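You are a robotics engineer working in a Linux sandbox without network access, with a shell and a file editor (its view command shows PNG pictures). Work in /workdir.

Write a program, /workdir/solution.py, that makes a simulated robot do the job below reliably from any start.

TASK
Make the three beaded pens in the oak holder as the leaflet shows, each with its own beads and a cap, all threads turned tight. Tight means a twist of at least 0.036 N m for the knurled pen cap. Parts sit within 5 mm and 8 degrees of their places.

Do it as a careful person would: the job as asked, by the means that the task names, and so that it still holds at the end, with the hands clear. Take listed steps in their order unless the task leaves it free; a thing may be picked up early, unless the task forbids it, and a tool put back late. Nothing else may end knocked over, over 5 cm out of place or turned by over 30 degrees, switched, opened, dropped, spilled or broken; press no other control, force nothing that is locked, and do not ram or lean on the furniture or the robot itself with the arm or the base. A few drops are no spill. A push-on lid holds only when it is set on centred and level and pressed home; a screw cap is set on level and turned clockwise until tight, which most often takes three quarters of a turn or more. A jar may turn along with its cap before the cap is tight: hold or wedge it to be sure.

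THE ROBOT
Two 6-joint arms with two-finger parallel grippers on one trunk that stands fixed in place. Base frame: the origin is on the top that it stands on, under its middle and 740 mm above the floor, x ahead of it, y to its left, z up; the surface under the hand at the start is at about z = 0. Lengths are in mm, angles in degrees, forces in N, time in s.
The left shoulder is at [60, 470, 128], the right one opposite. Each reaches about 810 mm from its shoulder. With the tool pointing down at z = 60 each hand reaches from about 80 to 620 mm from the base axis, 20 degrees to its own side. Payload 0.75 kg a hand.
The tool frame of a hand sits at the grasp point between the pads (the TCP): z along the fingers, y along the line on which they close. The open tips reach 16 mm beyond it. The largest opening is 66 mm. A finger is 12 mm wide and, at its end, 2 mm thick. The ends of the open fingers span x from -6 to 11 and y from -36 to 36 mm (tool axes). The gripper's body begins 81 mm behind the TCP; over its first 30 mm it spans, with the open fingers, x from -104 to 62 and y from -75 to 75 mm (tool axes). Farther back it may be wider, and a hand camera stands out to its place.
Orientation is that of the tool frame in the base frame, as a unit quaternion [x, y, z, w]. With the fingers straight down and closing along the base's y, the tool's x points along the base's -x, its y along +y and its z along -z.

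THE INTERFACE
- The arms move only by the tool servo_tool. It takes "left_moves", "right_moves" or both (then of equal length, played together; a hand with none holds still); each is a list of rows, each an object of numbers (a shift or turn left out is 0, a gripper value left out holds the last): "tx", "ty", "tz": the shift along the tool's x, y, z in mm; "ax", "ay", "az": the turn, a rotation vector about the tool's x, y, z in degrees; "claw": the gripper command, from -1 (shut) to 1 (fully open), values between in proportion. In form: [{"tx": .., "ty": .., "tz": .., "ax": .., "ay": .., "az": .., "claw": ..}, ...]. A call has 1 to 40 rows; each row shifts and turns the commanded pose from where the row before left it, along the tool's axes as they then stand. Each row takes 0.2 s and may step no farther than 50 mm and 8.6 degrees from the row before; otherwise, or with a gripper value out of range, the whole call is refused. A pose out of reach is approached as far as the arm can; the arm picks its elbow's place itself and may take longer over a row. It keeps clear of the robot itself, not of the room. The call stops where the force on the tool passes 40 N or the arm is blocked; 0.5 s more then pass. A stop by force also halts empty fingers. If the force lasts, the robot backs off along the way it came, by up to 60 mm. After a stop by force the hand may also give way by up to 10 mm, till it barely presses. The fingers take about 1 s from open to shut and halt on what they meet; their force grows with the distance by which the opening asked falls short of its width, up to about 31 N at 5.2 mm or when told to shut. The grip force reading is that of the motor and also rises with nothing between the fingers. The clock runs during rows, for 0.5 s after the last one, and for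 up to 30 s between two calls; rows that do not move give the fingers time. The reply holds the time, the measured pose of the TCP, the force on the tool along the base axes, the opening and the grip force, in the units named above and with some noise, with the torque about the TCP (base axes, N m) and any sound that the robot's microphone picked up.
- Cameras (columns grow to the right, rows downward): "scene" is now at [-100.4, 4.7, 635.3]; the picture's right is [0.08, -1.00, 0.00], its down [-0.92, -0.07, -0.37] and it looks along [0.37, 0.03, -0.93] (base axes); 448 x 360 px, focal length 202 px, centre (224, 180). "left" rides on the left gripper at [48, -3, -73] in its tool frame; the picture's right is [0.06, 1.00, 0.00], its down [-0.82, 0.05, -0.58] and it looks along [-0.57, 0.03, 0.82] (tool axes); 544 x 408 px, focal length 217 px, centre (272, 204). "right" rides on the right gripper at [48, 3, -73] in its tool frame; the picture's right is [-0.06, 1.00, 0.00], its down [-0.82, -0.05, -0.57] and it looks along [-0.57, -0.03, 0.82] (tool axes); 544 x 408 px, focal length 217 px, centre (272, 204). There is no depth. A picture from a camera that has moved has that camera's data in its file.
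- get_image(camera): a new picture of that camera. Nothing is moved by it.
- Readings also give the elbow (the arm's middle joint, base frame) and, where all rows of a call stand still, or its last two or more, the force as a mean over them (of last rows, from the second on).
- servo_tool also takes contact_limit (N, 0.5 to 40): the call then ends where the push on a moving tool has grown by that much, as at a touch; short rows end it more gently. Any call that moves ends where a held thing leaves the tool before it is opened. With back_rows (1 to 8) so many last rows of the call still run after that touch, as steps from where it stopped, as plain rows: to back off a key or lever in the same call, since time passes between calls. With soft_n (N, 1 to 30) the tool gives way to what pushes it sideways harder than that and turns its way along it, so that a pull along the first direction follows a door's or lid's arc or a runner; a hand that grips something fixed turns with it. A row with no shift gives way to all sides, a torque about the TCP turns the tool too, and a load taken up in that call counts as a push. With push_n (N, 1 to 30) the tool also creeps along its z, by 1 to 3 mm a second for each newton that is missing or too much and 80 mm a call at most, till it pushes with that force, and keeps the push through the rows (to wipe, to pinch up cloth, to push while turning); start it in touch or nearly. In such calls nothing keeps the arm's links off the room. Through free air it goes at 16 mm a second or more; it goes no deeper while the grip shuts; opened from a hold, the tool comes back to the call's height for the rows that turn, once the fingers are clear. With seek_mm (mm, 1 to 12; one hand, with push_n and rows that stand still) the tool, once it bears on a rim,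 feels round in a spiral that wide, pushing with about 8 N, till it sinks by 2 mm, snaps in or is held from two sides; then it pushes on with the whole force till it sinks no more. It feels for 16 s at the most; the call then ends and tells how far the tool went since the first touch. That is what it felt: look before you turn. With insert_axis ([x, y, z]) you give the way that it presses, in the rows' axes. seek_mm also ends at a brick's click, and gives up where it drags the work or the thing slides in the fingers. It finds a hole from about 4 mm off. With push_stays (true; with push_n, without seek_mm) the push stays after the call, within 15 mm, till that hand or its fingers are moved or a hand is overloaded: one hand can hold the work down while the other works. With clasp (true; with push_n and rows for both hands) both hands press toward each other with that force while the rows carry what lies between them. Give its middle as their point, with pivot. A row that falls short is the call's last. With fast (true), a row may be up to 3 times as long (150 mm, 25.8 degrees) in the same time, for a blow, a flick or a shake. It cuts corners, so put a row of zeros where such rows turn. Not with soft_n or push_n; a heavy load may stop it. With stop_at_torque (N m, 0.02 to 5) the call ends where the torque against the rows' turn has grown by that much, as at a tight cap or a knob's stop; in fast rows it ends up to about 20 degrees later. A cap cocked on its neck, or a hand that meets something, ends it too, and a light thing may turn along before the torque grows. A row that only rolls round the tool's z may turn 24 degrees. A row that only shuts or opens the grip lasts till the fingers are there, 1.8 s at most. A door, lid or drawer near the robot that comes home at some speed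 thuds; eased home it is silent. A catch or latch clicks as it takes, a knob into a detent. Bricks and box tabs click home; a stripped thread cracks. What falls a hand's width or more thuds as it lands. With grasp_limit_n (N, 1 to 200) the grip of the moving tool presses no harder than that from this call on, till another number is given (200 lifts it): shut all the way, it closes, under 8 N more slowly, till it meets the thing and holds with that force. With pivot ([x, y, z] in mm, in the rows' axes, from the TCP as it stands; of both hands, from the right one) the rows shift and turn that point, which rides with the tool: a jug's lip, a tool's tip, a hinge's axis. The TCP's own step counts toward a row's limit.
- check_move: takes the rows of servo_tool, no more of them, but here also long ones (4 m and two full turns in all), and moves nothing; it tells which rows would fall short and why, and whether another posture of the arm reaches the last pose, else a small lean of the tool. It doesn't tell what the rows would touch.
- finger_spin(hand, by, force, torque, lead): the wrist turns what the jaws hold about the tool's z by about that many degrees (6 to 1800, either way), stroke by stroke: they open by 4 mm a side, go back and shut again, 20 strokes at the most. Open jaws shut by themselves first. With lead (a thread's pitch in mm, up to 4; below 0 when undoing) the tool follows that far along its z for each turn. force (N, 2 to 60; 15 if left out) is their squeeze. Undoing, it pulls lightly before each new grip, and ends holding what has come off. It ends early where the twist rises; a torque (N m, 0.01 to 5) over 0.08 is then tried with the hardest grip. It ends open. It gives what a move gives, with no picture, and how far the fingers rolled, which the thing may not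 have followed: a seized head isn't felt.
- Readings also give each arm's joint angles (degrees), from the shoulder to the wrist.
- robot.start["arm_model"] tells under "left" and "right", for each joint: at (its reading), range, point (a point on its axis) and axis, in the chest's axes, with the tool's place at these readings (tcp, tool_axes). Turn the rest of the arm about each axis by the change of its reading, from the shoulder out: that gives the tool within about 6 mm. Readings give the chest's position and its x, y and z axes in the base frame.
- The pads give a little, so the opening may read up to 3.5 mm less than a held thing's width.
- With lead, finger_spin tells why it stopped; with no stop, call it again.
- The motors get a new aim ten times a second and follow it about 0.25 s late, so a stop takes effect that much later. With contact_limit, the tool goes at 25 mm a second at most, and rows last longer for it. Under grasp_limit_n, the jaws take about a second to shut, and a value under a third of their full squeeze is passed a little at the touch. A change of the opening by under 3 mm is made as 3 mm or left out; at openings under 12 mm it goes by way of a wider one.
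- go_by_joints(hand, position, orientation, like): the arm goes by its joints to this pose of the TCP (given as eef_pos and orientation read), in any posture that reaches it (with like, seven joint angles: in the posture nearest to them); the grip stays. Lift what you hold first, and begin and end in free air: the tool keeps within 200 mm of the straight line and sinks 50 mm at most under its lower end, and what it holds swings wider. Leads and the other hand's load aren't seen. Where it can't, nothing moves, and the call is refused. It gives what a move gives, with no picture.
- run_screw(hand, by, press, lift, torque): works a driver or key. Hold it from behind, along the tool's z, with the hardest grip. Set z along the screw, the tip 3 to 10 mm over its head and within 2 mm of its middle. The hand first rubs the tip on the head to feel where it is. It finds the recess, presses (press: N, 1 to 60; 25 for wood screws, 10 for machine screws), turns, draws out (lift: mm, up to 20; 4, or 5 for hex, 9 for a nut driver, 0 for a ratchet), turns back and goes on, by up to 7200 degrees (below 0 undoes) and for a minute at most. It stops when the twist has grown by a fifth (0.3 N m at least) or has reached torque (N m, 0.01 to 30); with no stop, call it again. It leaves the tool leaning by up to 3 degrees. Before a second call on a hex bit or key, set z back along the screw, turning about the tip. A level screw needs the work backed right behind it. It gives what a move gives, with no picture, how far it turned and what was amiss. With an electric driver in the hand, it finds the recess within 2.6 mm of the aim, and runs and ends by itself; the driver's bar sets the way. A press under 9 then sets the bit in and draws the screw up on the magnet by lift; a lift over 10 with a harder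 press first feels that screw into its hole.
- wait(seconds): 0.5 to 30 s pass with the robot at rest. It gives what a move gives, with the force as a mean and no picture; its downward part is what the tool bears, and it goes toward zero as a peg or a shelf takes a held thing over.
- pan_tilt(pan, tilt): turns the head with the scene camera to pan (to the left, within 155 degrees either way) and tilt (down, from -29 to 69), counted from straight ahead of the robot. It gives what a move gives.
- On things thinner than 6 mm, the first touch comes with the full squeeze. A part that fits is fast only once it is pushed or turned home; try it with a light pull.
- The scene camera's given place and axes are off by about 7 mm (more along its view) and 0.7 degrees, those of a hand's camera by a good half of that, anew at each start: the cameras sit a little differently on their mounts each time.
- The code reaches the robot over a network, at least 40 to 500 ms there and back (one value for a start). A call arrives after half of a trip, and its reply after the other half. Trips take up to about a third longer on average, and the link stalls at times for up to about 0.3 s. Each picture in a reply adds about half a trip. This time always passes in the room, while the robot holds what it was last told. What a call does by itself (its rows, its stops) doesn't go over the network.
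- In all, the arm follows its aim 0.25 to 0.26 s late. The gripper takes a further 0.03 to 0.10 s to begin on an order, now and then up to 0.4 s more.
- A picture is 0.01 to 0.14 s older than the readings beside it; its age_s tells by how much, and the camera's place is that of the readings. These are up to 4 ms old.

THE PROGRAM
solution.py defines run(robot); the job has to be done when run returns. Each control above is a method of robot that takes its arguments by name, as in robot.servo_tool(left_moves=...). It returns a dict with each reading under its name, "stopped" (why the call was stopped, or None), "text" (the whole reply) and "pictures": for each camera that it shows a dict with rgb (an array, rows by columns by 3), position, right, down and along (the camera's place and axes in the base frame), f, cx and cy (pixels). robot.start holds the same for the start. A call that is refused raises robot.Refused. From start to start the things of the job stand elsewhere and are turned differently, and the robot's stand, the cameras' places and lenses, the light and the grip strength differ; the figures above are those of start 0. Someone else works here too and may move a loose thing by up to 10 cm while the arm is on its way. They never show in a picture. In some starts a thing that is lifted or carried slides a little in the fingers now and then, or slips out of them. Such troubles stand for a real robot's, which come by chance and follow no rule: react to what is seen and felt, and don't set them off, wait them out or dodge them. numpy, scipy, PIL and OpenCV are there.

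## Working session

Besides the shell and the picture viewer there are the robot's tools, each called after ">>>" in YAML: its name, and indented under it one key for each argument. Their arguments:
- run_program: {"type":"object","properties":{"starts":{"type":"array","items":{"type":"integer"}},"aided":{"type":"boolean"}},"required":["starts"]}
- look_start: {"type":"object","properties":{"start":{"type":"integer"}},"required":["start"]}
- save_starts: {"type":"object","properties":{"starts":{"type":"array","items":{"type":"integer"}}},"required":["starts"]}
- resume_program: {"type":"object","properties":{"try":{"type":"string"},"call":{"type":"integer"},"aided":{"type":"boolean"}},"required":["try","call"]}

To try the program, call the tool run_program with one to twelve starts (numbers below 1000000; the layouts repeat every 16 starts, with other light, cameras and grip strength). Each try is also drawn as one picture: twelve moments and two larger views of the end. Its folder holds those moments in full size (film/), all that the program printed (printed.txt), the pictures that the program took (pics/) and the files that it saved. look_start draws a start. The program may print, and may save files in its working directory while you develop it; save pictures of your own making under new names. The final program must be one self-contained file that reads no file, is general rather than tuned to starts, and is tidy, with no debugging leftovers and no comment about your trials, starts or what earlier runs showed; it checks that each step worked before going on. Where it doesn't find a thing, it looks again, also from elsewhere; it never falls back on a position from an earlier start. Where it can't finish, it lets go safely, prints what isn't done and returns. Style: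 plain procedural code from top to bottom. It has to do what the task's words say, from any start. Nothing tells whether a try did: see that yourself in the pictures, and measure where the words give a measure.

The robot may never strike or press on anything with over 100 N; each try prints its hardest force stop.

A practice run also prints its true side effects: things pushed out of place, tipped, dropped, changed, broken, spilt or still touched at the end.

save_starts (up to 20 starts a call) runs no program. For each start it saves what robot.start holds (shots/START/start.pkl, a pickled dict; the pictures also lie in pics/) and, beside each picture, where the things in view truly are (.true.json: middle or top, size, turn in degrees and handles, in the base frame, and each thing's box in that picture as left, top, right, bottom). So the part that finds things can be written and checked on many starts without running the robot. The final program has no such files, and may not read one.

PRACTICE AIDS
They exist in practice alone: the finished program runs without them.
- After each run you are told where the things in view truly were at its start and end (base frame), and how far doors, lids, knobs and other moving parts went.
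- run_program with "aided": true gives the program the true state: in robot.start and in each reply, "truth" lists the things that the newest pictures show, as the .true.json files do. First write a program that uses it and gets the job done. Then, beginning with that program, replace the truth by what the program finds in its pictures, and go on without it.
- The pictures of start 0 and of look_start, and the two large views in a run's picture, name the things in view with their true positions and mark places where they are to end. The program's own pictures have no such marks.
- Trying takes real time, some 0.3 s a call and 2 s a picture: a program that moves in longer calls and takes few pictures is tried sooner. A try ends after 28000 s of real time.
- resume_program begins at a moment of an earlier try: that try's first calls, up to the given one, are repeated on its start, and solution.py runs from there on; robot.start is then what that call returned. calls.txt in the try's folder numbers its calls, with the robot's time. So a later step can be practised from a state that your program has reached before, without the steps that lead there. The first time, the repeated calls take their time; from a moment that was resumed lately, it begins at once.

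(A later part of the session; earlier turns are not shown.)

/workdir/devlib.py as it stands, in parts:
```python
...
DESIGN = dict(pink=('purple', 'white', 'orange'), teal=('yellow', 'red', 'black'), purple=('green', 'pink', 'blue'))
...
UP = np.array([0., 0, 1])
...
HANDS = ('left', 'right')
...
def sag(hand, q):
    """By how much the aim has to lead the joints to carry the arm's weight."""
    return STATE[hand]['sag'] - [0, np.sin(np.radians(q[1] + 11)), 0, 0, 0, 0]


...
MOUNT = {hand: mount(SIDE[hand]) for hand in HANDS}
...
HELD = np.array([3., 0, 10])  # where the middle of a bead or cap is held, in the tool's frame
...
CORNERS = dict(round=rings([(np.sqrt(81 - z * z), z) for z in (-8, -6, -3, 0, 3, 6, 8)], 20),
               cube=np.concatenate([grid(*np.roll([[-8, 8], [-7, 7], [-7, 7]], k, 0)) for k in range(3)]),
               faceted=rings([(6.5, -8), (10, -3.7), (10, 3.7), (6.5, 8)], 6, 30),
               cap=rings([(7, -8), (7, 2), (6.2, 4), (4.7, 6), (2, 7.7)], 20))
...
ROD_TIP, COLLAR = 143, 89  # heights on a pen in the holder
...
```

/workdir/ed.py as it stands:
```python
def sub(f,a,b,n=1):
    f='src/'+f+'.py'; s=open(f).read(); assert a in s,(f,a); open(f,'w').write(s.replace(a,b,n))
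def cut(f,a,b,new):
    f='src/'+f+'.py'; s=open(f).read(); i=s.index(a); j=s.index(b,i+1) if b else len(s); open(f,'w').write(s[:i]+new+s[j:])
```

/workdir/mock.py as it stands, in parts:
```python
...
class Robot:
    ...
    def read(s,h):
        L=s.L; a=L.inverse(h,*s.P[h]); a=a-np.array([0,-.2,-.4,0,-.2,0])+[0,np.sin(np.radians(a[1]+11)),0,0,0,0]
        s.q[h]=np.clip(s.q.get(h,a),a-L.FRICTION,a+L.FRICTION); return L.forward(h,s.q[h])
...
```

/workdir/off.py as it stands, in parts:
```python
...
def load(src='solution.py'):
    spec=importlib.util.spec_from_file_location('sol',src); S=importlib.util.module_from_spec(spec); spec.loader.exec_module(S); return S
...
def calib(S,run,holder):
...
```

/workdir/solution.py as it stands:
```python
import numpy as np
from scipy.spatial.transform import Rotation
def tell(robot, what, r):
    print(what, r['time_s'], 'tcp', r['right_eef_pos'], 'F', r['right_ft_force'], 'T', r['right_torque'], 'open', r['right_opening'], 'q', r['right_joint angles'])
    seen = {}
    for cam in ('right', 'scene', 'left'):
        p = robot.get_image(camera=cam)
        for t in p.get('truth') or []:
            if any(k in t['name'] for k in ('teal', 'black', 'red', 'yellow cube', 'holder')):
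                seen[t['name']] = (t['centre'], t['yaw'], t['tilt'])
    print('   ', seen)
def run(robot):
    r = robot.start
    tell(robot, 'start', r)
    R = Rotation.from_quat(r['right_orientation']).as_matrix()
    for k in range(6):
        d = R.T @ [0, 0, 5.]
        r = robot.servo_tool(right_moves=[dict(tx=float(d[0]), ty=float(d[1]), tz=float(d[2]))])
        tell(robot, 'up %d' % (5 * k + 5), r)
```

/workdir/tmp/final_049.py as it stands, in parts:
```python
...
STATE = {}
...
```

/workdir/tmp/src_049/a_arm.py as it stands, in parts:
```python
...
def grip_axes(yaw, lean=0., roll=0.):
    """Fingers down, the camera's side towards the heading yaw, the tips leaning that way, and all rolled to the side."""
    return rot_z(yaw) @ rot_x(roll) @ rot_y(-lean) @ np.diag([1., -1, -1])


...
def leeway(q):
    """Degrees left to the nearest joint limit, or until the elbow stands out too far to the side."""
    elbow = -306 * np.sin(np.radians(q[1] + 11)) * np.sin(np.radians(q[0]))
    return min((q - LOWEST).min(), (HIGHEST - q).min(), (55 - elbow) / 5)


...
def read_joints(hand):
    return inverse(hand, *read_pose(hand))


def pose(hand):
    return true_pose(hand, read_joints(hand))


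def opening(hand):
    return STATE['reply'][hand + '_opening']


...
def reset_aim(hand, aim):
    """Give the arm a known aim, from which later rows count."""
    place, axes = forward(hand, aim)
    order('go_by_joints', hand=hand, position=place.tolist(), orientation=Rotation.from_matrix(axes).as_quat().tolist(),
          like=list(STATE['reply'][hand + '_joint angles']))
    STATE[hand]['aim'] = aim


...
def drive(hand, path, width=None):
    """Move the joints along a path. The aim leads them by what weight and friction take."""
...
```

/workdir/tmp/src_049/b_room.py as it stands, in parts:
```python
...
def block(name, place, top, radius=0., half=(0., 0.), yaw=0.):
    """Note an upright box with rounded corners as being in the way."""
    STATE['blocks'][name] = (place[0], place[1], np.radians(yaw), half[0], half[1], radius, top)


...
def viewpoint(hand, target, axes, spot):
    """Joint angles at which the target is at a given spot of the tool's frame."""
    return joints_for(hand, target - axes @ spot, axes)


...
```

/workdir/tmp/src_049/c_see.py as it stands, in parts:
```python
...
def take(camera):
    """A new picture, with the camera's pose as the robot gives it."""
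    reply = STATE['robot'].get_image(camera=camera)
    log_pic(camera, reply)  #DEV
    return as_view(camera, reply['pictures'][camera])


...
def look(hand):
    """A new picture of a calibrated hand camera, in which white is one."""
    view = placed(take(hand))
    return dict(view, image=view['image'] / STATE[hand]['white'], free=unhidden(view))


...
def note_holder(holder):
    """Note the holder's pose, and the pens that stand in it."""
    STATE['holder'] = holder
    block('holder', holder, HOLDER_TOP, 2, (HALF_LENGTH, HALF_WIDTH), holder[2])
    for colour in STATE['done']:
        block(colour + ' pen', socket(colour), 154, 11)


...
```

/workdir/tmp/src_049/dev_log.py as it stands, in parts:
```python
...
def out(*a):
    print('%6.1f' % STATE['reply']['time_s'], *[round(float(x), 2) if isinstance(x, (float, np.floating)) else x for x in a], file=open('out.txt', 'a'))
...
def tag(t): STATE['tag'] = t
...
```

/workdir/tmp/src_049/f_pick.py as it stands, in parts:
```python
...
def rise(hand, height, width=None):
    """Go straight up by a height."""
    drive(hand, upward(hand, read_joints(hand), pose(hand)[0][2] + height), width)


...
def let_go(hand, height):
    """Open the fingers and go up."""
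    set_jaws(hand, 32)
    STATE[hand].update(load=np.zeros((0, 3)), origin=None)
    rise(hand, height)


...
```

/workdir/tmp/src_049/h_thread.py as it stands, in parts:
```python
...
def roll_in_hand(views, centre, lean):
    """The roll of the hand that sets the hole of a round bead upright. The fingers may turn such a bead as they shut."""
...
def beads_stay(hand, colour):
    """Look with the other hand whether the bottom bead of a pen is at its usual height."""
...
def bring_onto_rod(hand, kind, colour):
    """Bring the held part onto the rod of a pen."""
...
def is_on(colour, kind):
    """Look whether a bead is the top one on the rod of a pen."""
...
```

View /workdir/tmp/m.png

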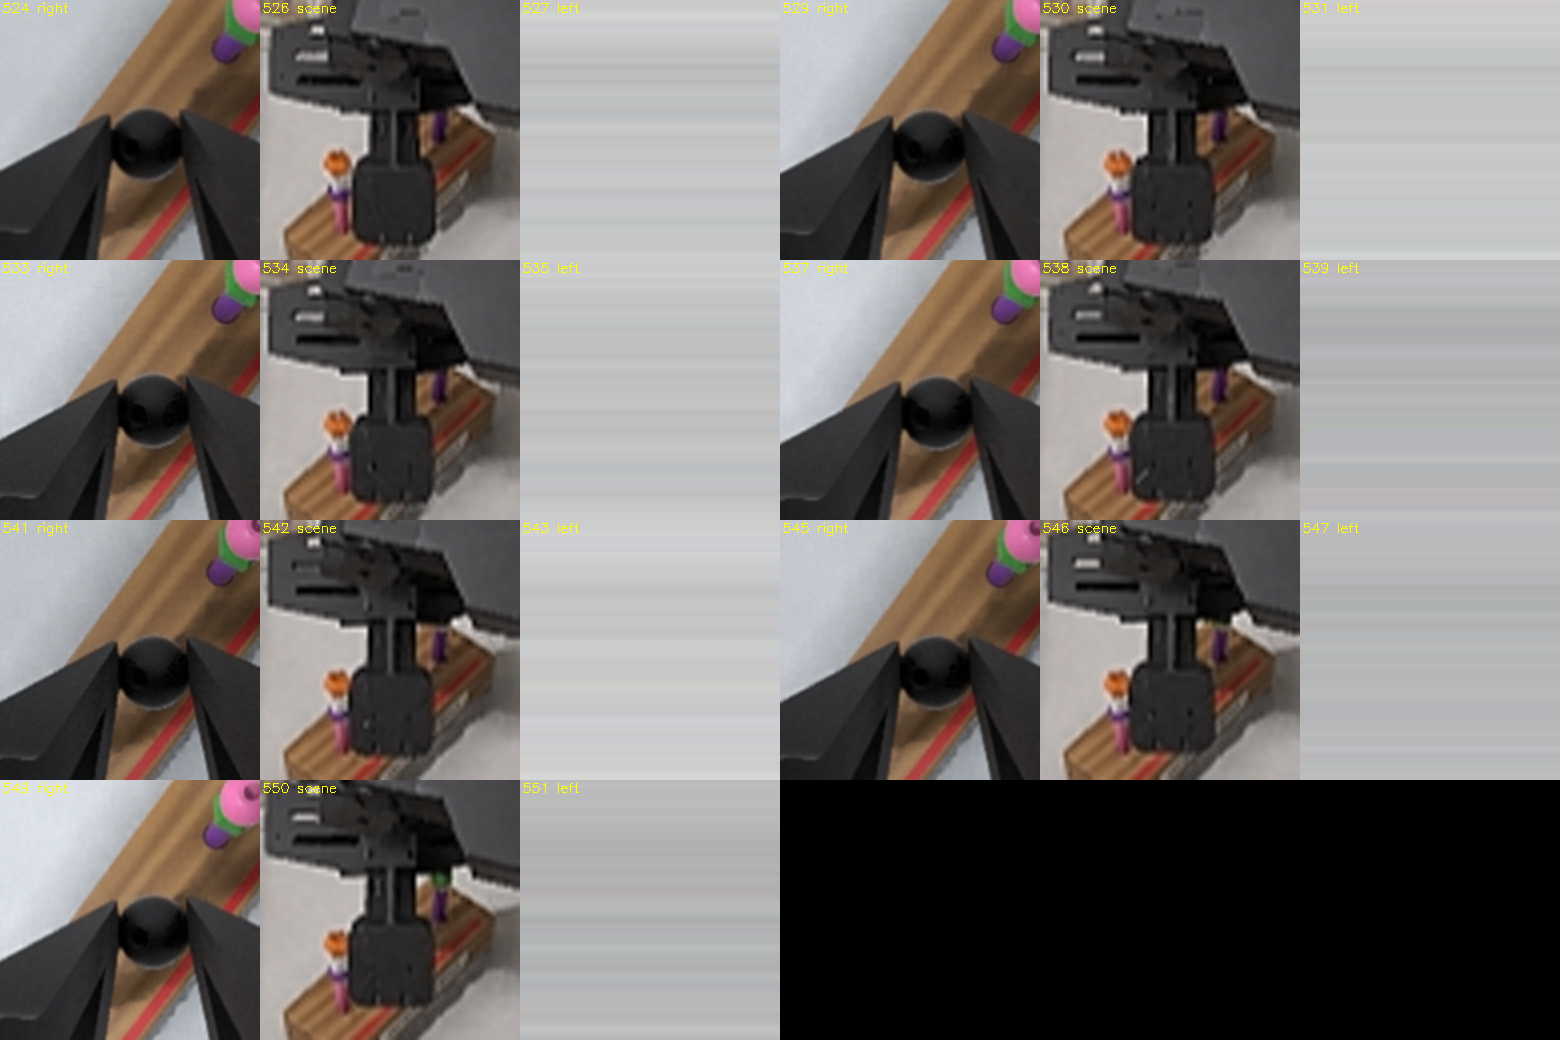

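```bash
cd /workdir && cp tmp/final_049.py solution.py && python - <<'E'
import glob,re
n=0;bad=[]
for f in sorted(glob.glob('runs/0[34]*/out.txt')):
    L=open(f).read().split('\n')
    for i,l in enumerate(L):
        m=re.search(r'peck (\w+) yaw .* centre ([\d.]+)',l)
        if m and m[1]!='cap':
            n+=1
            if float(m[2])>=146.5:
                bad.append(f); print('==',f); print('\n'.join(x[:190] for x in L[i-4:i+7]))
print(n,len(bad))
E
```

```text
== runs/035_start20/out.txt
1100.8 arrive 7 [-0.51  0.42  0.25]
1102.3    dip 8 7.0 [-0.36  0.67 -7.  ]
1103.8    dip 12 7.15 [ 0.59  1.78 -7.15]
1105.2    dip 16 7.24 [ 1.09  1.39 -7.24]
1105.2 peck black yaw 10.74 lean 28.94 centre 150.77
1105.2      truth [('teal pen blank', [381.0, 21.0, 74.0], 25.0, 1)] ('err', array([ 0.56, -0.87, -0.23]), 179)
1114.5    rod terms [0.63 0.9  0.19]
1114.5 rod [  3.2   1.  141.1] 1.73
1114.5    in hand 0.2 2.08
1134.0 arrive 9 [ 0.38 -0.24  0.02]
1135.5    dip 8 6.63 [ 0.98 -0.44 -6.63]
== runs/035_start25/out.txt
 682.4 arrive 8 [ 0.36  0.51 -0.46]
 683.8    dip 8 6.47 [ 1.58  1.74 -6.47]
 685.2    dip 12 6.74 [ 0.33  1.91 -6.74]
 686.6    dip 16 6.87 [ 0.47  2.61 -6.87]
 686.6 peck red yaw 119.08 lean 28.8 centre 151.15
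 686.6      truth [('teal pen blank', [282.0, -85.0, 74.0], -76.0, 1)] ('err', array([-0.46,  1.35,  0.15]), 1)
 694.9    rod terms [0.88 0.72 0.18]
 694.9 rod [ -0.4   0.8 142.2] 1.77
 694.9    in hand -0.6 1.89
 713.5 arrive 9 [ 0.59  0.35 -0.47]
 715.0    dip 8 7.81 [ 1.22  0.29 -7.81]
== runs/035_start27/out.txt
 938.1 arrive 8 [ 0.61  0.11 -0.95]
 939.6    dip 8 9.44 [ 0.64 -0.38 -9.44]
 941.2    dip 12 9.82 [-0.23  0.71 -9.82]
 942.7    dip 16 9.91 [ 0.27  1.   -9.91]
 942.7 peck orange yaw 89.56 lean 36.32 centre 150.6
 942.7      truth [('pink pen blank', [270.0, 127.0, 74.0], -142.0, 1)] ('err', array([-1.49, -0.69, -0.4 ]), 1)
 951.1    rod terms [0.65 0.73 0.07]
 951.1 rod [  0.4  -0.8 145.2] 1.45
 951.1    in hand -0.3 1.88
 967.1 arrive 7 [ 0.58 -0.31  1.38]
 968.6    dip 8 5.77 [ 1.12  0.06 -5.77]
== runs/035_start30/out.txt
 355.0    in hand -0.3 2.06
 374.6 arrive 10 [ 0.39 -0.06 -0.08]
 375.9    dip 8 3.21 [ 0.2   1.12 -3.21]
 377.2    dip 12 3.35 [ 0.68  3.03 -3.35]
 377.2 peck purple yaw 99.94 lean 28.7 centre 154.29
 377.2      truth [('pink pen blank', [218.0, 95.0, 74.0], -81.0, 2)] ('err', array([-0.85, -0.46,  3.29]), 27)
 384.0    rod terms [ 0.65  0.62 -0.03]
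 384.0 rod [ -0.9   1.  142.3] 1.24
 384.0    in hand -0.4 2.08
 392.1 arrive 4 [0.24 0.06 2.07]
 393.4    dip 8 2.62 [ 0.29  0.95 -2.62]
== runs/035_start30/out.txt
 384.0    in hand -0.4 2.08
 392.1 arrive 4 [0.24 0.06 2.07]
 393.4    dip 8 2.62 [ 0.29  0.95 -2.62]
 394.6    dip 12 2.77 [ 0.35  1.84 -2.77]
 394.6 peck purple yaw 99.69 lean 28.7 centre 154.54
 394.6      truth [('pink pen blank', [218.0, 95.0, 74.0], -81.0, 1)] ('err', array([-0.25, -0.5 ,  2.54]), 28)
 402.0    rod terms [ 0.76  0.54 -0.04]
 402.0 rod [ -1.1   0.9 139.2] 1.26
 402.0    in hand -0.2 2.04
 414.1 arrive 6 [-0.3   0.22 -1.71]
 415.4    dip 8 4.67 [-0.53  0.49 -4.67]
== runs/035_start30/out.txt
 402.0    in hand -0.2 2.04
 414.1 arrive 6 [-0.3   0.22 -1.71]
 415.4    dip 8 4.67 [-0.53  0.49 -4.67]
 416.6    dip 12 4.62 [-0.34  2.19 -4.62]
 416.6 peck purple yaw 99.83 lean 28.7 centre 149.56
 416.6      truth [('pink pen blank', [219.0, 95.0, 74.0], -82.0, 2)] ('err', array([-0.15, -0.5 ,  3.56]), 29)
 423.0    rod terms [ 0.63  0.61 -0.04]
 423.0 rod [  0.5   2.6 142.3] 1.19
 423.0    in hand 0.0 2.04
 442.5 arrive 10 [-0.23  0.35  0.24]
 443.8    dip 8 3.18 [-0.06  1.03 -3.18]
== runs/035_start30/out.txt
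 423.0    in hand 0.0 2.04
 442.5 arrive 10 [-0.23  0.35  0.24]
 443.8    dip 8 3.18 [-0.06  1.03 -3.18]
 445.1    dip 12 3.69 [ 0.09  2.14 -3.69]
 445.1 peck purple yaw 99.85 lean 28.7 centre 153.6
 445.1      truth [('pink pen blank', [217.0, 94.0, 74.0], -82.0, 2)] ('err', array([-0.06, -0.01,  3.6 ]), 29)
 452.0    rod terms [0.7  0.58 0.01]
 452.0 rod [ -2.9  -0.2 143. ] 1.29
 452.0    in hand 0.1 2.06
 464.4 arrive 6 [ 0.53  0.13 -0.23]
 465.6    dip 8 2.22 [ 1.1   0.93 -2.22]
== runs/035_start30/out.txt
 452.0    in hand 0.1 2.06
 464.4 arrive 6 [ 0.53  0.13 -0.23]
 465.6    dip 8 2.22 [ 1.1   0.93 -2.22]
 466.9    dip 12 2.32 [ 1.39  2.24 -2.32]
 466.9 peck purple yaw 99.92 lean 28.7 centre 155.68
 466.9      truth [('pink pen blank', [218.0, 94.0, 74.0], -82.0, 1)] ('err', array([-1.09,  0.2 ,  3.68]), 30)
 474.1    rod terms [ 0.72  0.62 -0.06]
 474.1 rod [ -2.5   1.2 142.6] 1.28
 474.1    in hand -0.3 2.04
 485.9 arrive 6 [-0.05  0.54  1.  ]
 487.2    dip 8 2.06 [ 0.65  1.34 -2.06]
== runs/035_start30/out.txt
 474.1    in hand -0.3 2.04
 485.9 arrive 6 [-0.05  0.54  1.  ]
 487.2    dip 8 2.06 [ 0.65  1.34 -2.06]
 488.4    dip 12 2.19 [ 0.3   2.34 -2.19]
 488.4 peck purple yaw 99.78 lean 28.7 centre 155.45
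 488.4      truth [('pink pen blank', [218.0, 94.0, 74.0], -83.0, 1)] ('err', array([-0.92, -0.89,  4.45]), 30)
 489.7 TROUBLE in put_on the purple part does not go onto the rod
 509.7 arrive 3 [-0.08  0.61  1.93]
 529.1 THREADED purple 0.45 0.0 [ 1.6 -5.2 98. ] -
 608.0 find holder [ 0.04  0.13 -0.02] 78.0
 608.0 board left 0.67 [353.75 295.     8.  ] 4.0 [(array([355.09, 294.41,  23.  ]), -86.0)]
== runs/035_start30/out.txt
 690.8    in hand -0.1 2.1
 710.5 arrive 10 [-0.07 -0.28 -2.91]
 711.8    dip 8 5.5 [-0.19  0.68 -5.5 ]
 713.1    dip 12 5.83 [ 0.36  2.39 -5.83]
 713.1 peck purple yaw 99.91 lean 29.15 centre 151.74
 713.1      truth [('pink pen blank', [218.0, 94.0, 74.0], -83.0, 1)] ('err', array([-0.09, -0.46, -0.26]), 28)
 719.5    rod terms [0.67 0.62 0.03]
 719.5 rod [ -2.8   0.7 143. ] 1.33
 719.5    in hand -0.3 2.11
 737.2 arrive 9 [0.17 0.37 2.1 ]
 738.5    dip 8 5.77 [ 0.07  0.6  -5.77]
== runs/035_start30/out.txt
 719.5    in hand -0.3 2.11
 737.2 arrive 9 [0.17 0.37 2.1 ]
 738.5    dip 8 5.77 [ 0.07  0.6  -5.77]
 739.8    dip 12 5.96 [ 0.5   1.81 -5.96]
 739.8 peck purple yaw 99.66 lean 29.15 centre 152.0
 739.8      truth [('pink pen blank', [218.0, 95.0, 74.0], -83.0, 2)] ('err', array([ 0.05, -0.86,  0.  ]), 28)
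 746.8    rod terms [0.66 0.52 0.  ]
 746.8 rod [ -2.4   1.6 143.7] 1.19
 746.8    in hand -0.2 2.11
 760.4 arrive 7 [-0.02 -0.45 -0.8 ]
 761.6    dip 8 6.24 [-0.11 -0.39 -6.24]
== runs/035_start30/out.txt
 760.4 arrive 7 [-0.02 -0.45 -0.8 ]
 761.6    dip 8 6.24 [-0.11 -0.39 -6.24]
 762.9    dip 12 6.37 [ 0.63  1.62 -6.37]
 764.2    dip 16 6.54 [ 0.89  2.43 -6.54]
 764.2 peck purple yaw 99.49 lean 29.15 centre 152.12
 764.2      truth [('pink pen blank', [218.0, 95.0, 74.0], -82.0, 2)] ('err', array([-1.13, -0.42,  0.12]), 28)
 771.1    rod terms [ 0.65  0.59 -0.04]
 771.1 rod [ -1.4   1.7 141.9] 1.21
 771.1    in hand -0.2 2.11
 782.9 arrive 6 [ 0.32  0.46 -1.68]
 784.2    dip 8 4.7 [ 0.28  0.83 -4.7 ]
== runs/035_start30/out.txt
 771.1    in hand -0.2 2.11
 782.9 arrive 6 [ 0.32  0.46 -1.68]
 784.2    dip 8 4.7 [ 0.28  0.83 -4.7 ]
 785.6    dip 12 4.87 [ 0.33  2.02 -4.87]
 785.6 peck purple yaw 99.61 lean 29.15 centre 152.02
 785.6      truth [('pink pen blank', [218.0, 95.0, 74.0], -82.0, 2)] ('err', array([-0.7 , -0.69,  1.02]), 28)
 792.2    rod terms [ 0.65  0.57 -0.05]
 792.2 rod [ -2.    1.9 142.6] 1.17
 792.2    in hand -0.3 2.11
 809.8 arrive 9 [-0.15  0.28 -0.64]
 811.1    dip 8 5.45 [-0.38  1.02 -5.45]
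== runs/035_start30/out.txt
 792.2    in hand -0.3 2.11
 809.8 arrive 9 [-0.15  0.28 -0.64]
 811.1    dip 8 5.45 [-0.38  1.02 -5.45]
 812.4    dip 12 5.61 [-0.02  2.52 -5.61]
 812.4 peck purple yaw 99.9 lean 29.15 centre 151.96
 812.4      truth [('pink pen blank', [218.0, 95.0, 74.0], -82.0, 2)] ('err', array([-0.72,  0.06, -0.04]), 28)
 818.7    rod terms [0.72 0.64 0.01]
 818.7 rod [ -0.3  -1.  142.2] 1.37
 818.7    in hand -0.3 2.11
 828.7 arrive 5 [-0.44 -0.18  0.34]
 830.0    dip 8 4.84 [-0.16 -0.51 -4.84]
== runs/035_start30/out.txt
 818.7    in hand -0.3 2.11
 828.7 arrive 5 [-0.44 -0.18  0.34]
 830.0    dip 8 4.84 [-0.16 -0.51 -4.84]
 831.2    dip 12 4.98 [-0.4   0.79 -4.98]
 831.2 peck purple yaw 99.6 lean 29.15 centre 152.2
 831.2      truth [('pink pen blank', [219.0, 94.0, 74.0], -82.0, 1)] ('err', array([-0.33, -0.54,  0.2 ]), 29)
 832.6 TROUBLE in put_on the purple part does not go onto the rod
 849.3 arrive 2 [-0.21  0.07  1.32]
 867.0 THREADED purple 0.43 0.0 [ 1.7 -5.6 98. ] -
 945.5 find holder [0.23 0.07 0.07] 78.0
 945.5 board left 0.65 [353.75 293.75   8.  ] 4.0 [(array([355.09, 294.41,  23.  ]), -86.0)]
== runs/036_start41/out.txt
 634.1    roll 1.18 0.0
 649.0 arrive 8 [ 0.42  0.3  -0.22]
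 650.2    dip 8 3.25 [-0.17  1.53 -3.25]
 651.5    dip 12 3.69 [-0.43  2.21 -3.69]
 651.5 peck pink yaw 139.81 lean 28.48 centre 152.88
 651.5      truth [('purple pen blank', [336.0, -58.0, 74.0], -96.0, 1)] ('err', array([ 1.15, -0.07,  0.88]), 28)
 657.7    rod terms [0.58 0.63 0.13]
 657.7 top bead [-0.6  1.2 98. ] 0.82 0.97 rod [ -1.1   2.2 140.4] 1.35 ('err', array([ 0.04,  1.67, 66.4 ]), 1)
 657.7    in hand 0.6 2.1
 657.7    roll 1.11 24.0
 663.8    rod terms [ 0.65  0.85 -0.09]
== runs/036_start41/out.txt
 759.9    in hand 0.7 1.6
 767.5 arrive 4 [0.08 0.37 0.49]
 768.7    dip 8 4.17 [ 1.66  1.39 -4.17]
 769.8    dip 12 4.42 [ 2.8   3.33 -4.42]
 769.8 peck orange yaw 20.86 lean 28.9 centre 150.59
 769.8      truth [('pink pen blank', [230.0, -111.0, 74.0], 174.0, 1)] ('err', array([ 0.17,  1.49, -0.41]), 170)
 776.2    rod terms [ 0.74  0.82 -0.08]
 776.2 top bead [  1.8   1.3 114. ] 1.18 1.0 rod [  2.8   1.9 139.6] 1.48 ('err', array([ 2.01,  1.93, 65.6 ]), 1)
 776.2    in hand 0.7 1.59
 783.9 arrive 4 [0.37 0.05 1.07]
 785.0    dip 8 8.05 [ 0.6   1.16 -8.05]
== runs/036_start45/out.txt
 766.2    in hand 0.8 0.98
 794.4 arrive 14 [-0.22 -0.82  0.38]
 795.9    dip 8 2.02 [ 0.28 -0.63 -2.02]
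 797.3    dip 12 2.11 [ 0.67 -0.13 -2.11]
 797.3 peck white yaw 40.04 lean 29.09 centre 154.79
 797.3      truth [('pink pen blank', [334.0, 96.0, 74.0], 36.0, 1)] ('err', array([-0.16, -1.04,  3.79]), 1)
 805.5    rod terms [0.64 0.75 0.23]
 805.5 top bead [-0.6 -0.2 98. ] 1.02 1.0 rod [ -0.7  -0.6 141.9] 1.62 ('err', array([-0.35, -0.16, 67.9 ]), 1)
 805.5    in hand 0.8 0.95
 819.7 arrive 7 [-0.51 -0.25 -1.3 ]
 821.0    dip 8 11.85 [  0.16   0.19 -11.85]
== runs/036_start45/out.txt
 996.2    in hand 0.7 1.9
1010.5 arrive 7 [ 0.58 -0.08  2.06]
1011.9    dip 8 5.41 [ 2.06  0.07 -5.41]
1013.2    dip 12 5.51 [ 2.17  0.47 -5.51]
1013.2 peck orange yaw 39.93 lean 28.91 centre 150.16
1013.2      truth [('pink pen blank', [335.0, 96.0, 74.0], 35.0, 1)] ('err', array([-0.86, -0.46, -0.84]), 0)
1020.6    rod terms [ 0.91  0.83 -0.13]
1020.6 top bead [ -0.4   0.7 114. ] 1.15 1.0 rod [ -0.2   1.9 140. ] 1.61 ('err', array([ 0.16,  1.34, 66.  ]), 1)
1020.6    in hand 0.7 1.92
1036.9 arrive 8 [-0.31  0.39 -0.44]
1038.2    dip 8 12.15 [ -0.65  -1.4  -12.15]
== runs/037_start32/out.txt
 935.2    dip 8 9.48 [-0.17  0.96 -9.48]
 936.8    dip 12 11.17 [  0.36   1.55 -11.17]
 938.2    dip 16 11.26 [ -0.14   1.96 -11.26]
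 939.6    dip 20 11.24 [  0.98   3.66 -11.24]
 939.6 peck orange yaw 109.42 lean 29.06 centre 147.72
 939.6      truth [('pink pen blank', [344.0, -11.0, 74.0], 64.0, 1)] ('err', array([ 0.21, -0.7 , -3.28]), 6)
 948.1    rod terms [0.71 0.77 0.03]
 948.1 top bead [  0.4  -0.3 114. ] 1.16 1.0 rod [ -0.3   0.2 144. ] 1.51 ('err', array([-0.5,  0.4, 70. ]), 0)
 948.1    in hand 0.5 1.79
 969.7 arrive 10 [ 0.47 -0.22 -0.85]
 971.1    dip 8 11.56 [  0.17  -1.3  -11.56]
== runs/037_start44/out.txt
 809.2 arrive 5 [ 0.14 -0.45  1.05]
 810.4    dip 8 6.45 [ 0.71 -1.76 -6.45]
 811.7    dip 12 6.66 [ 1.2  -0.37 -6.66]
 812.9    dip 16 6.85 [ 1.7   0.13 -6.85]
 812.9 peck red yaw 10.51 lean 29.06 centre 150.44
 812.9      truth [('teal pen blank', [328.0, 54.0, 74.0], -72.0, 1)] ('err', array([-0.23,  0.12, -0.56]), 1)
 819.5    rod terms [0.73 0.82 0.12]
 819.5 top bead [ 0.7  1.2 98. ] 0.93 1.0 rod [  1.7   1.7 141.5] 1.68 ('err', array([ 0.44,  0.74, 67.5 ]), 1)
 819.5    in hand -0.2 1.75
 829.4 arrive 5 [ 0.21 -0.04 -0.19]
 830.7    dip 8 7.28 [-0.5   0.74 -7.28]
== runs/042_start42/out.txt
 405.0    in hand 0.5 1.47
 423.6 arrive 10 [0.55 0.42 1.43]
 425.0    dip 8 4.93 [ 1.22  0.91 -4.93]
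 426.2    dip 12 5.24 [ 0.9   1.81 -5.24]
 426.2 peck yellow yaw 119.75 lean 28.96 centre 152.06
 426.2      truth [('teal pen blank', [257.0, 94.0, 74.0], 162.0, 1)] ('err', array([0.2 , 0.19, 1.06]), 1)
 432.2    rod terms [0.73 0.66 0.19]
 432.2 rod [ -0.7  -1.1 139.6] 1.58
 432.2    in hand 0.5 1.4
 440.0 arrive 4 [-0.48 -0.18 -1.03]
 441.2    dip 8 9.77 [-0.42  0.49 -9.77]
== runs/042_start58/out.txt
 534.2 top bead [-0.8 -1.5 98. ] 0.84 1.0 rod [  0.4  -2.5 140. ] 1.74 ('err', array([ 0.48, -2.01, 66.  ]), 1)
 534.2    in hand -2.2 1.72
 545.4 arrive 6 [-0.19  0.    0.96]
 546.6    dip 8 1.83 [ 0.09  1.01 -1.83]
 546.6 peck red yaw 119.74 lean 29.1 centre 153.18
 546.6      truth [('teal pen blank', [257.0, 93.0, 74.0], 172.0, 1)] ('err', array([-1.53,  0.94,  2.18]), 0)
 552.4    rod terms [0.71 0.57 0.14]
 552.4 top bead [-2.1 -1.3 98. ] 0.81 1.0 rod [ -1.2  -1.7 140.4] 1.41 ('err', array([-0.12, -1.22, 66.4 ]), 1)
 552.4    in hand -2.1 1.76
 561.7 arrive 5 [ 0.21 -0.31 -1.71]
 562.9    dip 8 10.53 [  0.03  -0.83 -10.53]
== runs/042_start58/out.txt
 613.0 arrive 4 [-0.17  0.26  1.19]
 614.2    dip 8 6.47 [ 0.6   1.09 -6.47]
 615.4    dip 12 6.58 [ 0.28  1.6  -6.58]
 616.5    dip 16 6.98 [ 0.66  2.7  -6.98]
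 616.5 peck pink yaw 109.65 lean 28.72 centre 148.4
 616.5      truth [('purple pen blank', [212.0, 56.0, 74.0], -89.0, 1)] ('err', array([ 0.51, -2.36,  3.4 ]), 21)
 622.7    rod terms [0.46 0.51 0.1 ]
 622.7 top bead [ 0.5  0.9 98. ] 0.76 0.89 rod [  0.3   1.8 140.4] 1.07 ('err', array([-0.  ,  1.03, 66.4 ]), 1)
 622.7    in hand 1.2 2.02
 622.7    roll 1.05 -18.0
 628.3    rod terms [0.83 0.66 0.18]
== runs/042_start58/out.txt
 628.3    roll 1.1 -18.0
 639.7 arrive 6 [ 0.52 -0.24 -0.27]
 640.9    dip 8 4.75 [ 0.58  0.16 -4.75]
 642.1    dip 12 4.85 [ 0.44  1.86 -4.85]
 642.1 peck pink yaw 119.07 lean 28.72 centre 154.11
 642.1      truth [('purple pen blank', [213.0, 56.0, 74.0], -88.0, 2)] ('err', array([ 0.02, -2.77,  3.11]), 4)
 647.7    rod terms [0.73 0.66 0.15]
 647.7 top bead [ 1.1  1.5 98. ] 0.81 0.83 rod [  1.7   1.3 142.6] 1.54 ('err', array([ 1.4 ,  0.53, 68.6 ]), 1)
 647.7    in hand 1.3 1.98
 647.7    roll 1.09 -20.0
 659.1 arrive 6 [ 0.09 -0.38  0.16]
== runs/042_start58/out.txt
 647.7    roll 1.09 -20.0
 659.1 arrive 6 [ 0.09 -0.38  0.16]
 660.3    dip 8 3.72 [-0.04  0.92 -3.72]
 661.4    dip 12 3.84 [ 0.95  1.86 -3.84]
 661.4 peck pink yaw 139.35 lean 28.72 centre 153.75
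 661.4      truth [('purple pen blank', [213.0, 56.0, 74.0], -87.0, 2)] ('err', array([-0.13, -2.63,  2.75]), 4)
 666.8    rod terms [0.75 0.53 0.11]
 666.8 top bead [ 0.7  1.1 98. ] 0.77 0.79 rod [  1.    2.  140.7] 1.39 ('err', array([ 0.69,  0.23, 66.7 ]), 1)
 666.8    in hand 1.3 1.99
 666.8    roll 1.09 -20.0
 676.3 arrive 5 [-0.35  0.22  0.05]
== runs/043_start105/out.txt
 847.6    in hand 3.3 1.07
 859.4 arrive 6 [-0.37 -0.17  0.38]
 860.6    dip 8 5.37 [ 1.19  0.71 -5.37]
 862.0    dip 12 5.4 [ 2.36  1.26 -5.4 ]
 862.0 peck orange yaw 20.87 lean 28.9 centre 150.71
 862.0      truth [('pink pen blank', [230.0, -112.0, 74.0], 176.0, 1)] ('err', array([-0.26,  0.36, -0.29]), 90)
 869.0    rod terms [0.81 0.81 0.  ]
 869.0 top bead [  1.3   0.7 114. ] 1.18 1.0 rod [  1.3  -0.1 142.2] 1.62 ('err', array([ 1.35,  0.5 , 68.2 ]), 0)
 869.0    in hand 3.3 1.06
 880.6 arrive 6 [ 0.17 -0.6  -0.16]
 881.8    dip 8 6.46 [ 1.53  0.22 -6.46]
== runs/043_start105/out.txt
 880.6 arrive 6 [ 0.17 -0.6  -0.16]
 881.8    dip 8 6.46 [ 1.53  0.22 -6.46]
 883.1    dip 12 6.81 [ 2.97  2.11 -6.81]
 884.3    dip 16 6.51 [ 2.91  3.43 -6.51]
 884.3 peck orange yaw 21.03 lean 28.9 centre 150.71
 884.3      truth [('pink pen blank', [230.0, -111.0, 74.0], 176.0, 2)] ('err', array([ 0.19, -0.27, -0.29]), 90)
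 891.6    rod terms [0.72 0.88 0.03]
 891.6 top bead [  2.3   1.6 114. ] 1.18 1.0 rod [  2.5   1.1 142.3] 1.63 ('err', array([ 1.55,  1.71, 68.3 ]), 1)
 891.6    in hand 3.3 1.07
 899.5 arrive 4 [-0.55 -0.01  0.91]
 900.7    dip 8 6.23 [ 0.81  1.77 -6.23]
== runs/043_start105/out.txt
 899.5 arrive 4 [-0.55 -0.01  0.91]
 900.7    dip 8 6.23 [ 0.81  1.77 -6.23]
 901.9    dip 12 6.58 [ 2.24  3.28 -6.58]
 903.2    dip 16 6.89 [ 2.61  3.94 -6.89]
 903.2 peck orange yaw 21.02 lean 28.9 centre 150.41
 903.2      truth [('pink pen blank', [231.0, -111.0, 74.0], 176.0, 3)] ('err', array([ 0.15,  0.25, -0.59]), 89)
 910.5    rod terms [0.67 0.78 0.01]
 910.5 top bead [  1.    0.3 114. ] 1.18 1.0 rod [  1.4  -0.3 141.5] 1.47 ('err', array([ 1.45,  0.3 , 67.5 ]), 0)
 910.5    in hand 3.5 1.04
 928.0 arrive 9 [-0.09 -0.68 -0.93]
 929.3    dip 8 5.74 [ 0.94 -0.22 -5.74]
== runs/043_start105/out.txt
 910.5    in hand 3.5 1.04
 928.0 arrive 9 [-0.09 -0.68 -0.93]
 929.3    dip 8 5.74 [ 0.94 -0.22 -5.74]
 930.5    dip 12 5.69 [ 2.92  1.78 -5.69]
 930.5 peck orange yaw 20.83 lean 28.9 centre 150.81
 930.5      truth [('pink pen blank', [230.0, -111.0, 74.0], 176.0, 1)] ('err', array([-0.14, -0.31, -0.19]), 89)
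 938.0    rod terms [0.72 0.76 0.06]
 938.0 top bead [  2.7   2.1 114. ] 1.16 1.0 rod [  3.3   1.9 141.9] 1.54 ('err', array([ 2.35,  1.51, 67.9 ]), 1)
 938.0    in hand 3.3 1.08
 951.8 arrive 7 [-0.58  0.13 -0.46]
 953.1    dip 8 6.05 [ 0.18  0.61 -6.05]
== runs/043_start105/out.txt
 951.8 arrive 7 [-0.58  0.13 -0.46]
 953.1    dip 8 6.05 [ 0.18  0.61 -6.05]
 954.3    dip 12 6.58 [ 1.2   1.85 -6.58]
 955.6    dip 16 6.47 [ 1.93  3.22 -6.47]
 955.6 peck orange yaw 20.99 lean 28.9 centre 150.41
 955.6      truth [('pink pen blank', [231.0, -110.0, 74.0], 176.0, 3)] ('err', array([-0.02,  0.29, -0.59]), 89)
 962.9    rod terms [ 0.79  0.91 -0.07]
 962.9 top bead [  1.    0.3 114. ] 1.19 1.0 rod [  1.   -0.5 142.6] 1.63 ('err', array([ 1.05,  0.1 , 68.6 ]), 0)
 962.9    in hand 3.5 1.03
 972.5 arrive 5 [-0.58  0.04 -0.66]
 973.8    dip 8 6.84 [ 0.62  0.19 -6.84]
== runs/043_start105/out.txt
 972.5 arrive 5 [-0.58  0.04 -0.66]
 973.8    dip 8 6.84 [ 0.62  0.19 -6.84]
 975.0    dip 12 6.87 [ 1.52  1.93 -6.87]
 976.3    dip 16 7.19 [ 1.72  3.39 -7.19]
 976.3 peck orange yaw 20.98 lean 28.9 centre 150.41
 976.3      truth [('pink pen blank', [230.0, -111.0, 74.0], 177.0, 2)] ('err', array([-0.49,  0.49, -0.59]), 89)
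 983.6    rod terms [0.69 0.91 0.08]
 983.6 top bead [  3.    1.6 114. ] 1.18 1.0 rod [  3.6   1.4 141.9] 1.69 ('err', array([ 2.65,  1.01, 67.9 ]), 1)
 983.6    in hand 3.5 1.04
1006.4 arrive 12 [-0.45  0.04 -0.75]
1007.6    dip 8 6.13 [ 0.11  1.06 -6.13]
== runs/043_start105/out.txt
1006.4 arrive 12 [-0.45  0.04 -0.75]
1007.6    dip 8 6.13 [ 0.11  1.06 -6.13]
1008.9    dip 12 6.4 [ 1.39  2.44 -6.4 ]
1010.1    dip 16 6.39 [ 1.95  3.42 -6.39]
1010.1 peck orange yaw 20.98 lean 28.9 centre 150.51
1010.1      truth [('pink pen blank', [231.0, -110.0, 74.0], 177.0, 3)] ('err', array([ 0.07,  0.29, -0.49]), 89)
1011.4 TROUBLE in put_on the orange part does not go onto the rod
1018.8 arrive 1 [0.59 0.8  0.76]
1030.9 THREADED orange 0.61 0.0 [ -3.1   1.4 130. ] ('err', array([-202.55,  184.64,  113.  ]), 90)
1109.3 find holder [-0.1   0.25 -0.01] 75.0
1109.3 board left 0.51 [340.   181.25   8.  ] 0.0 [(array([ 333.85, -333.99,    7.  ]), -90.0)]
== runs/043_start107/out.txt
 598.9 arrive 7 [ 0.55  0.37 -1.23]
 600.4    dip 8 6.66 [ 1.31  0.9  -6.66]
 601.9    dip 12 6.96 [ 0.7   1.01 -6.96]
 603.3    dip 16 6.92 [ 1.24  2.08 -6.92]
 603.3 peck green yaw 109.62 lean 28.74 centre 150.4
 603.3      truth [('purple pen blank', [332.0, 25.0, 74.0], -177.0, 1)] ('err', array([-0.82,  0.16, -0.6 ]), 1)
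 611.9    rod terms [0.65 0.69 0.15]
 611.9 rod [  0.3   0.5 142.3] 1.49
 611.9    in hand -0.3 2.01
 625.6 arrive 6 [-0.24 -0.35  0.26]
 627.1    dip 8 7.09 [ 0.33  0.1  -7.09]
== runs/043_start107/out.txt
 705.6    in hand 0.3 1.43
 721.5 arrive 7 [0.45 0.01 1.39]
 723.1    dip 8 4.33 [ 0.55  0.83 -4.33]
 724.6    dip 12 4.42 [ 0.65  1.22 -4.42]
 724.6 peck white yaw 40.57 lean 36.04 centre 149.76
 724.6      truth [('pink pen blank', [269.0, 127.0, 74.0], -175.0, 1)] ('err', array([-2.21, -0.46, -1.24]), 0)
 732.1    rod terms [ 0.7   0.57 -0.07]
 732.1 top bead [-1.5  0.5 98. ] 0.99 1.0 rod [ -1.9  -0.5 141.5] 1.2 ('err', array([-2.62, -0.58, 67.5 ]), 0)
 732.1    in hand 0.4 1.42
 750.1 arrive 8 [-0.5  -0.32 -1.94]
 751.6    dip 8 8.47 [-0.39  0.31 -8.47]
== runs/045_start124/out.txt
 834.6 arrive 4 [ 0.33 -0.29 -0.68]
 836.1    dip 8 7.13 [ 2.13 -0.93 -7.13]
 837.5    dip 12 7.04 [ 2.04  0.18 -7.04]
 838.9    dip 16 7.25 [ 3.02  0.69 -7.25]
 838.9 peck orange yaw 50.46 lean 28.67 centre 150.02
 838.9      truth [('pink pen blank', [273.0, 77.0, 74.0], 63.0, 1)] ('err', array([-0.51,  0.47, -0.98]), 0)
 847.1    rod terms [0.59 0.72 0.17]
 847.1 top bead [ -0.4  -1.2 114. ] 1.13 1.0 rod [  0.6   0.5 142.2] 1.48 ('err', array([ 0.26,  1.3 , 68.2 ]), 0)
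 847.1    in hand -0.2 1.8
 860.0 arrive 6 [0.13 0.03 0.49]
 861.4    dip 8 6.55 [ 1.44  0.18 -6.55]
== runs/045_start124/out.txt
 860.0 arrive 6 [0.13 0.03 0.49]
 861.4    dip 8 6.55 [ 1.44  0.18 -6.55]
 862.8    dip 12 6.92 [ 1.35  0.07 -6.92]
 864.2    dip 16 6.93 [ 1.86  1.49 -6.93]
 864.2 peck orange yaw 50.4 lean 28.67 centre 150.24
 864.2      truth [('pink pen blank', [272.0, 77.0, 74.0], 63.0, 1)] ('err', array([-0.79, -0.05, -0.76]), 0)
 872.5    rod terms [ 0.77  0.7  -0.06]
 872.5 top bead [ -0.5  -0.6 114. ] 1.14 1.0 rod [ -0.8  -0.2 142.6] 1.41 ('err', array([-1.14,  0.6 , 68.6 ]), 0)
 872.5    in hand -0.2 1.8
 883.4 arrive 5 [ 0.09 -0.49  0.65]
 884.8    dip 8 8.08 [ 0.99 -0.24 -8.08]
== runs/045_start61/out.txt
 908.6    in hand -1.4 1.83
 940.4 arrive 16 [-1.97  1.17 -0.16]
 941.8    dip 8 4.85 [-1.28  1.54 -4.85]
 943.2    dip 12 4.87 [-0.57  3.05 -4.87]
 943.2 peck red yaw 40.43 lean 28.94 centre 152.35
 943.2      truth [('teal pen blank', [384.0, 60.0, 74.0], -145.0, 1)] ('err', array([0.98, 0.05, 1.35]), 0)
 951.4    rod terms [0.74 0.8  0.22]
 951.4 top bead [ 0.5 -0.9 98. ] 0.97 1.0 rod [  1.1  -0.7 141.5] 1.75 ('err', array([ 0.07, -0.54, 67.5 ]), 0)
 951.4    in hand -1.3 1.84
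 969.7 arrive 9 [-0.    0.66  1.03]
 971.1    dip 8 7.64 [ 0.48  0.91 -7.64]
621 38
```

```bash
cd /workdir && python - <<'E'
import off,numpy as np
S=off.load('tmp/final_049.py')
off.calib(S,'049_start101',[333,-11,-41])
st={h:{k:(None if v is None else np.array(v).tolist()) for k,v in S.STATE[h].items()} for h in S.HANDS}
for h in S.HANDS: st[h].update(sag=[0,-.2,-.4,0,-.2,0],pins=np.zeros((0,3)).tolist())
st['holder']=np.array(S.STATE['holder']).tolist()
open('tmp/st101.txt','w').write(repr(st)); print({k:(list(v) if isinstance(v,dict) else v) for k,v in st.items()}); print(st['right']['given'],st['right']['zero'])
E
grep -n "def look\b" -A12 solution.py; grep -n "def look_at" -A10 solution.py; grep -n "def note_holder" -A12 solution.py; grep -n "def calibrate" -A45 solution.py; cat build.py
```

```text
calib [331.7 -10.5 -40.6] 0.47 122
{'left': ['zero', 'shift', 'load', 'origin', 'eye', 'eye_axes', 'spread', 'white', 'given', 'sag', 'pins'], 'right': ['zero', 'shift', 'load', 'origin', 'eye', 'eye_axes', 'spread', 'white', 'given', 'sag', 'pins'], 'holder': [331.7364736467662, -10.546995161674243, -40.60478488298346]}
[0.0, 0.0, 0.0, 47.75, 2.9, -73.4] [1.3288951118679238, 0.34328732600904227, -0.03485215105931732, -3.819383994838959, -0.06964994991858274, 0.4218339083461005]
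506:def look(hand):
507-    """A new picture of a calibrated hand camera, in which white is one."""
508-    view = placed(take(hand))
509-    return dict(view, image=view['image'] / STATE[hand]['white'], free=unhidden(view))
510-
511-
512-def look_at(hand, target, axes, spot, width=None):
513-    """A picture with the target at a given spot of the tool's frame."""
514-    travel(hand, viewpoint(hand, target, axes, spot), width)
515-    return look(hand)
516-
517-
518-def look_around(hand, target, choices, options, width, least=1):
512:def look_at(hand, target, axes, spot, width=None):
513-    """A picture with the target at a given spot of the tool's frame."""
514-    travel(hand, viewpoint(hand, target, axes, spot), width)
515-    return look(hand)
516-
517-
518-def look_around(hand, target, choices, options, width, least=1):
519-    """Pictures with the target at each of some spots of the tool's frame: the first choice of spots that there is room for."""
520-    for spots in choices:
521-        try:
522-            axes = choose(hand, target, spots, options, width, least=least)
641:def note_holder(holder):
642-    """Note the holder's pose, and the pens that stand in it."""
643-    STATE['holder'] = holder
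644-    block('holder', holder, HOLDER_TOP, 2, (HALF_LENGTH, HALF_WIDTH), holder[2])
645-    for colour in STATE['done']:
646-        block(colour + ' pen', socket(colour), 154, 11)
647-
648-
649-def socket(colour):
650-    """The place on the table under the holder's hole for a pen."""
651-    x, y, yaw = STATE['holder']
652-    return np.array([x, y, 0]) + PITCH * (list(DESIGN).index(colour) - 1) * level(yaw)
653-
777:def calibrate():
778-    """Measure the holder, and with it how far the arms and their cameras are from what they read."""
779-    block('head pole', [0, 0], 700, 65)
780-    block('the unknown', [300, 0], 150, 900)
781-    for hand in HANDS:
782-        block(hand + ' shoulder', SHOULDER[hand], 190, 114)
783-        block(hand + ' foot', SHOULDER[hand], 190, 104)
784-        park(hand, 66)
785-    for _ in range(3):
786-        scene = overview()
787-        holder = spot_holder(scene, [330, 0], 210, np.arange(0, 180, 5))
788-        views = []
789-        for hand in HANDS:
790-            for q in calibration_postures(hand, np.array([*holder[:2], 30]), 9):
791-                travel(hand, q)
792-                views.append(take(hand))
793-            park(hand)
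794-        holder, rest, count = adjust(views, holder)
795-        if rest < 1 and count > 80:
796-            note_holder(holder)
797-            note_clutter(scene)
798-            return
799-    raise Trouble('the holder could not be measured')
800-
801-
802-# ---------------------------------------------------------------- beads and caps
803-
804-LEAN = 29  # of a hand whose camera is straight above what it holds
805-HELD = np.array([3., 0, 10])  # where the middle of a bead or cap is held, in the tool's frame
806-HUES = dict(purple=271, pink=334, red=1, orange=23, brown=22, yellow=49, green=121, blue=226, teal=172)
807-SHAPES = dict(purple='round', pink='round', black='round', brown='round', white='cube', yellow='cube', blue='cube',
808-              orange='faceted', red='faceted', green='faceted', cap='cap')
809-LOOK_ALIKE = dict(white='cap', cap='white')
810-FIELD = grid(np.arange(-80, 560, 1.25), np.arange(-600, 600, 1.25), [12]).reshape(512, 960, 3)
811-
812-
813-def rings(profile, count, turned=0):
814-    """Corners of a body with count sides, from the (radius, height) pairs of its profile."""
815-    return np.array([radius * level(turned + angle) + height * UP
816-                     for radius, height in profile for angle in np.arange(count) * 360 / count])
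817-
818-
819-CORNERS = dict(round=rings([(np.sqrt(81 - z * z), z) for z in (-8, -6, -3, 0, 3, 6, 8)], 20),
820-               cube=np.concatenate([grid(*np.roll([[-8, 8], [-7, 7], [-7, 7]], k, 0)) for k in range(3)]),
821-               faceted=rings([(6.5, -8), (10, -3.7), (10, 3.7), (6.5, 8)], 6, 30),
822-               cap=rings([(7, -8), (7, 2), (6.2, 4), (4.7, 6), (2, 7.7)], 20))
import sys,re,glob
# build.py final | build.py dev [exp.py]
mode=sys.argv[1]
src=''.join(open(f).read() for f in sorted(glob.glob('src/[a-z]_*.py')))
if mode=='final':
    src='\n'.join(l for l in src.split('\n') if not l.rstrip().endswith('#DEV'))
    open('solution.py','w').write(src.rstrip()+'\n')
else:
    src+=open('src/dev_log.py').read()
    open('devlib.py','w').write(src)
    if len(sys.argv)>2: src+=open(sys.argv[2]).read()
    src+='''

run_ = run
def run(robot):
    import time; t0 = time.time(); c0 = time.process_time()
    try: run_(robot)
    except Exception:
        import traceback; out(traceback.format_exc()); print(traceback.format_exc()[-600:])
    finally:
        out('real', time.time() - t0, 'cpu', time.process_time() - c0, 'pics', sum(e['kind'] == 'pic' for e in LOG), 'moves', sum(e['kind'] == 'move' for e in LOG)); save()
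'''
    open('solution.py','w').write(src)
compile(open('solution.py').read(),'solution.py','exec')
```

```bash
cd /workdir && python - <<'E'
from ed import sub
sub('h_thread','''def on_rod(views, colour, kind, layer):''','''def set_upright(hand, centre, lean, roll):
    """A rod's tip may roll a round bead in the fingers and stick in its hole. Roll the hand to undo that. Returns its roll."""
    needed, (place, axes) = roll_in_hand([look(hand)], centre, lean), pose(hand)
    mouth, yawed = centre - grip_axes(0, lean, needed).T @ (6 * UP), axes @ grip_axes(0, lean, roll).T
    path = [viewpoint(hand, place + axes @ mouth, yawed @ grip_axes(0, lean, step), mouth)
            for step in np.linspace(roll, needed, 12)]
    out('   set upright', roll, needed, [round(leeway(q)) for q in path])  #DEV
    drive(hand, [read_joints(hand)] + [q for q in path if leeway(q) > 1])
    return needed


def on_rod(views, colour, kind, layer):''')
E
cat > exp4.py <<'E'

ST = eval(open('/workdir/tmp/st101.txt').read()) if False else STPLACE
def setup(robot):
    STATE.update(robot=robot, reply=robot.start, blocks={}, parts={}, failed=[], strokes={}, busy='right', chance=np.random.default_rng(0),
                 done=dict(pink=list(DESIGN['pink']), teal=['yellow', 'red'], purple=['green', 'pink']))
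    for hand in HANDS:
        STATE[hand] = {k: (None if v is None else np.array(v)) for k, v in ST[hand].items()}
        STATE[hand]['load'] = np.zeros((0, 3)); STATE[hand]['pins'] = np.zeros((0, 3)); STATE[hand]['white'] = STATE[hand]['white'].astype(np.float32)
        v = take(hand)
        cb = v['place'] - v['reading'][0] - v['reading'][1] @ MOUNT[hand][0]
        STATE[hand]['given'][:3] = cb; STATE[hand]['shift'] = STATE[hand]['shift'] + cb
        out(hand, cb)
    note_holder(np.array(ST['holder']))
    block('head pole', [0, 0], 700, 65)
    STATE['H'] = dict(centre=[332, -10, 0], yaw=-41); STATE['h0'] = STATE['holder']
def tell(what):
    tag(what); look('right')
    T = [t for t in STATE['truth'] if any(k in t['name'] for k in ('teal', 'black', 'red', 'holder'))]
    out(what, 'bead', pose('right')[0] + pose('right')[1] @ HELD, 'F', np.array(STATE['reply']['right_ft_force']), opening('right'), [(t['name'][:4], *t['centre'], t['yaw'], t['tilt']) for t in T])
def run(robot):
    setup(robot)
    hand = 'right'
    reset_aim('left', read_joints('left') + sag('left', read_joints('left')))
    tell('start')
    reset_aim(hand, read_joints(hand) + sag(hand, read_joints(hand)))
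    tell('aim')
    place, axes = pose(hand)
    STATE[hand].update(up=grip_axes(0, 29).T @ UP, load=HELD + CORNERS['cube'])
    rise(hand, ROD_TIP + 32 - pose(hand)[0][2])
    tell('risen')
    out('stay', beads_stay(hand, 'teal'))
    roll = set_upright(hand, HELD, 29, 0)
    tell('rolled')
    stay = beads_stay(hand, 'teal')
    out('stay', stay)
    if stay:
        bring_onto_rod(hand, 'black', 'teal')
        let_go(hand, 28)
        out('on', is_on('teal', 'black'))
E
python - <<'E'
s=open('/workdir/exp4.py').read().replace("eval(open('/workdir/tmp/st101.txt').read()) if False else STPLACE",open('/workdir/tmp/st101.txt').read())
open('/workdir/exp4.py','w').write(s)
E
python build.py dev exp4.py
```

```text
(no output)
```

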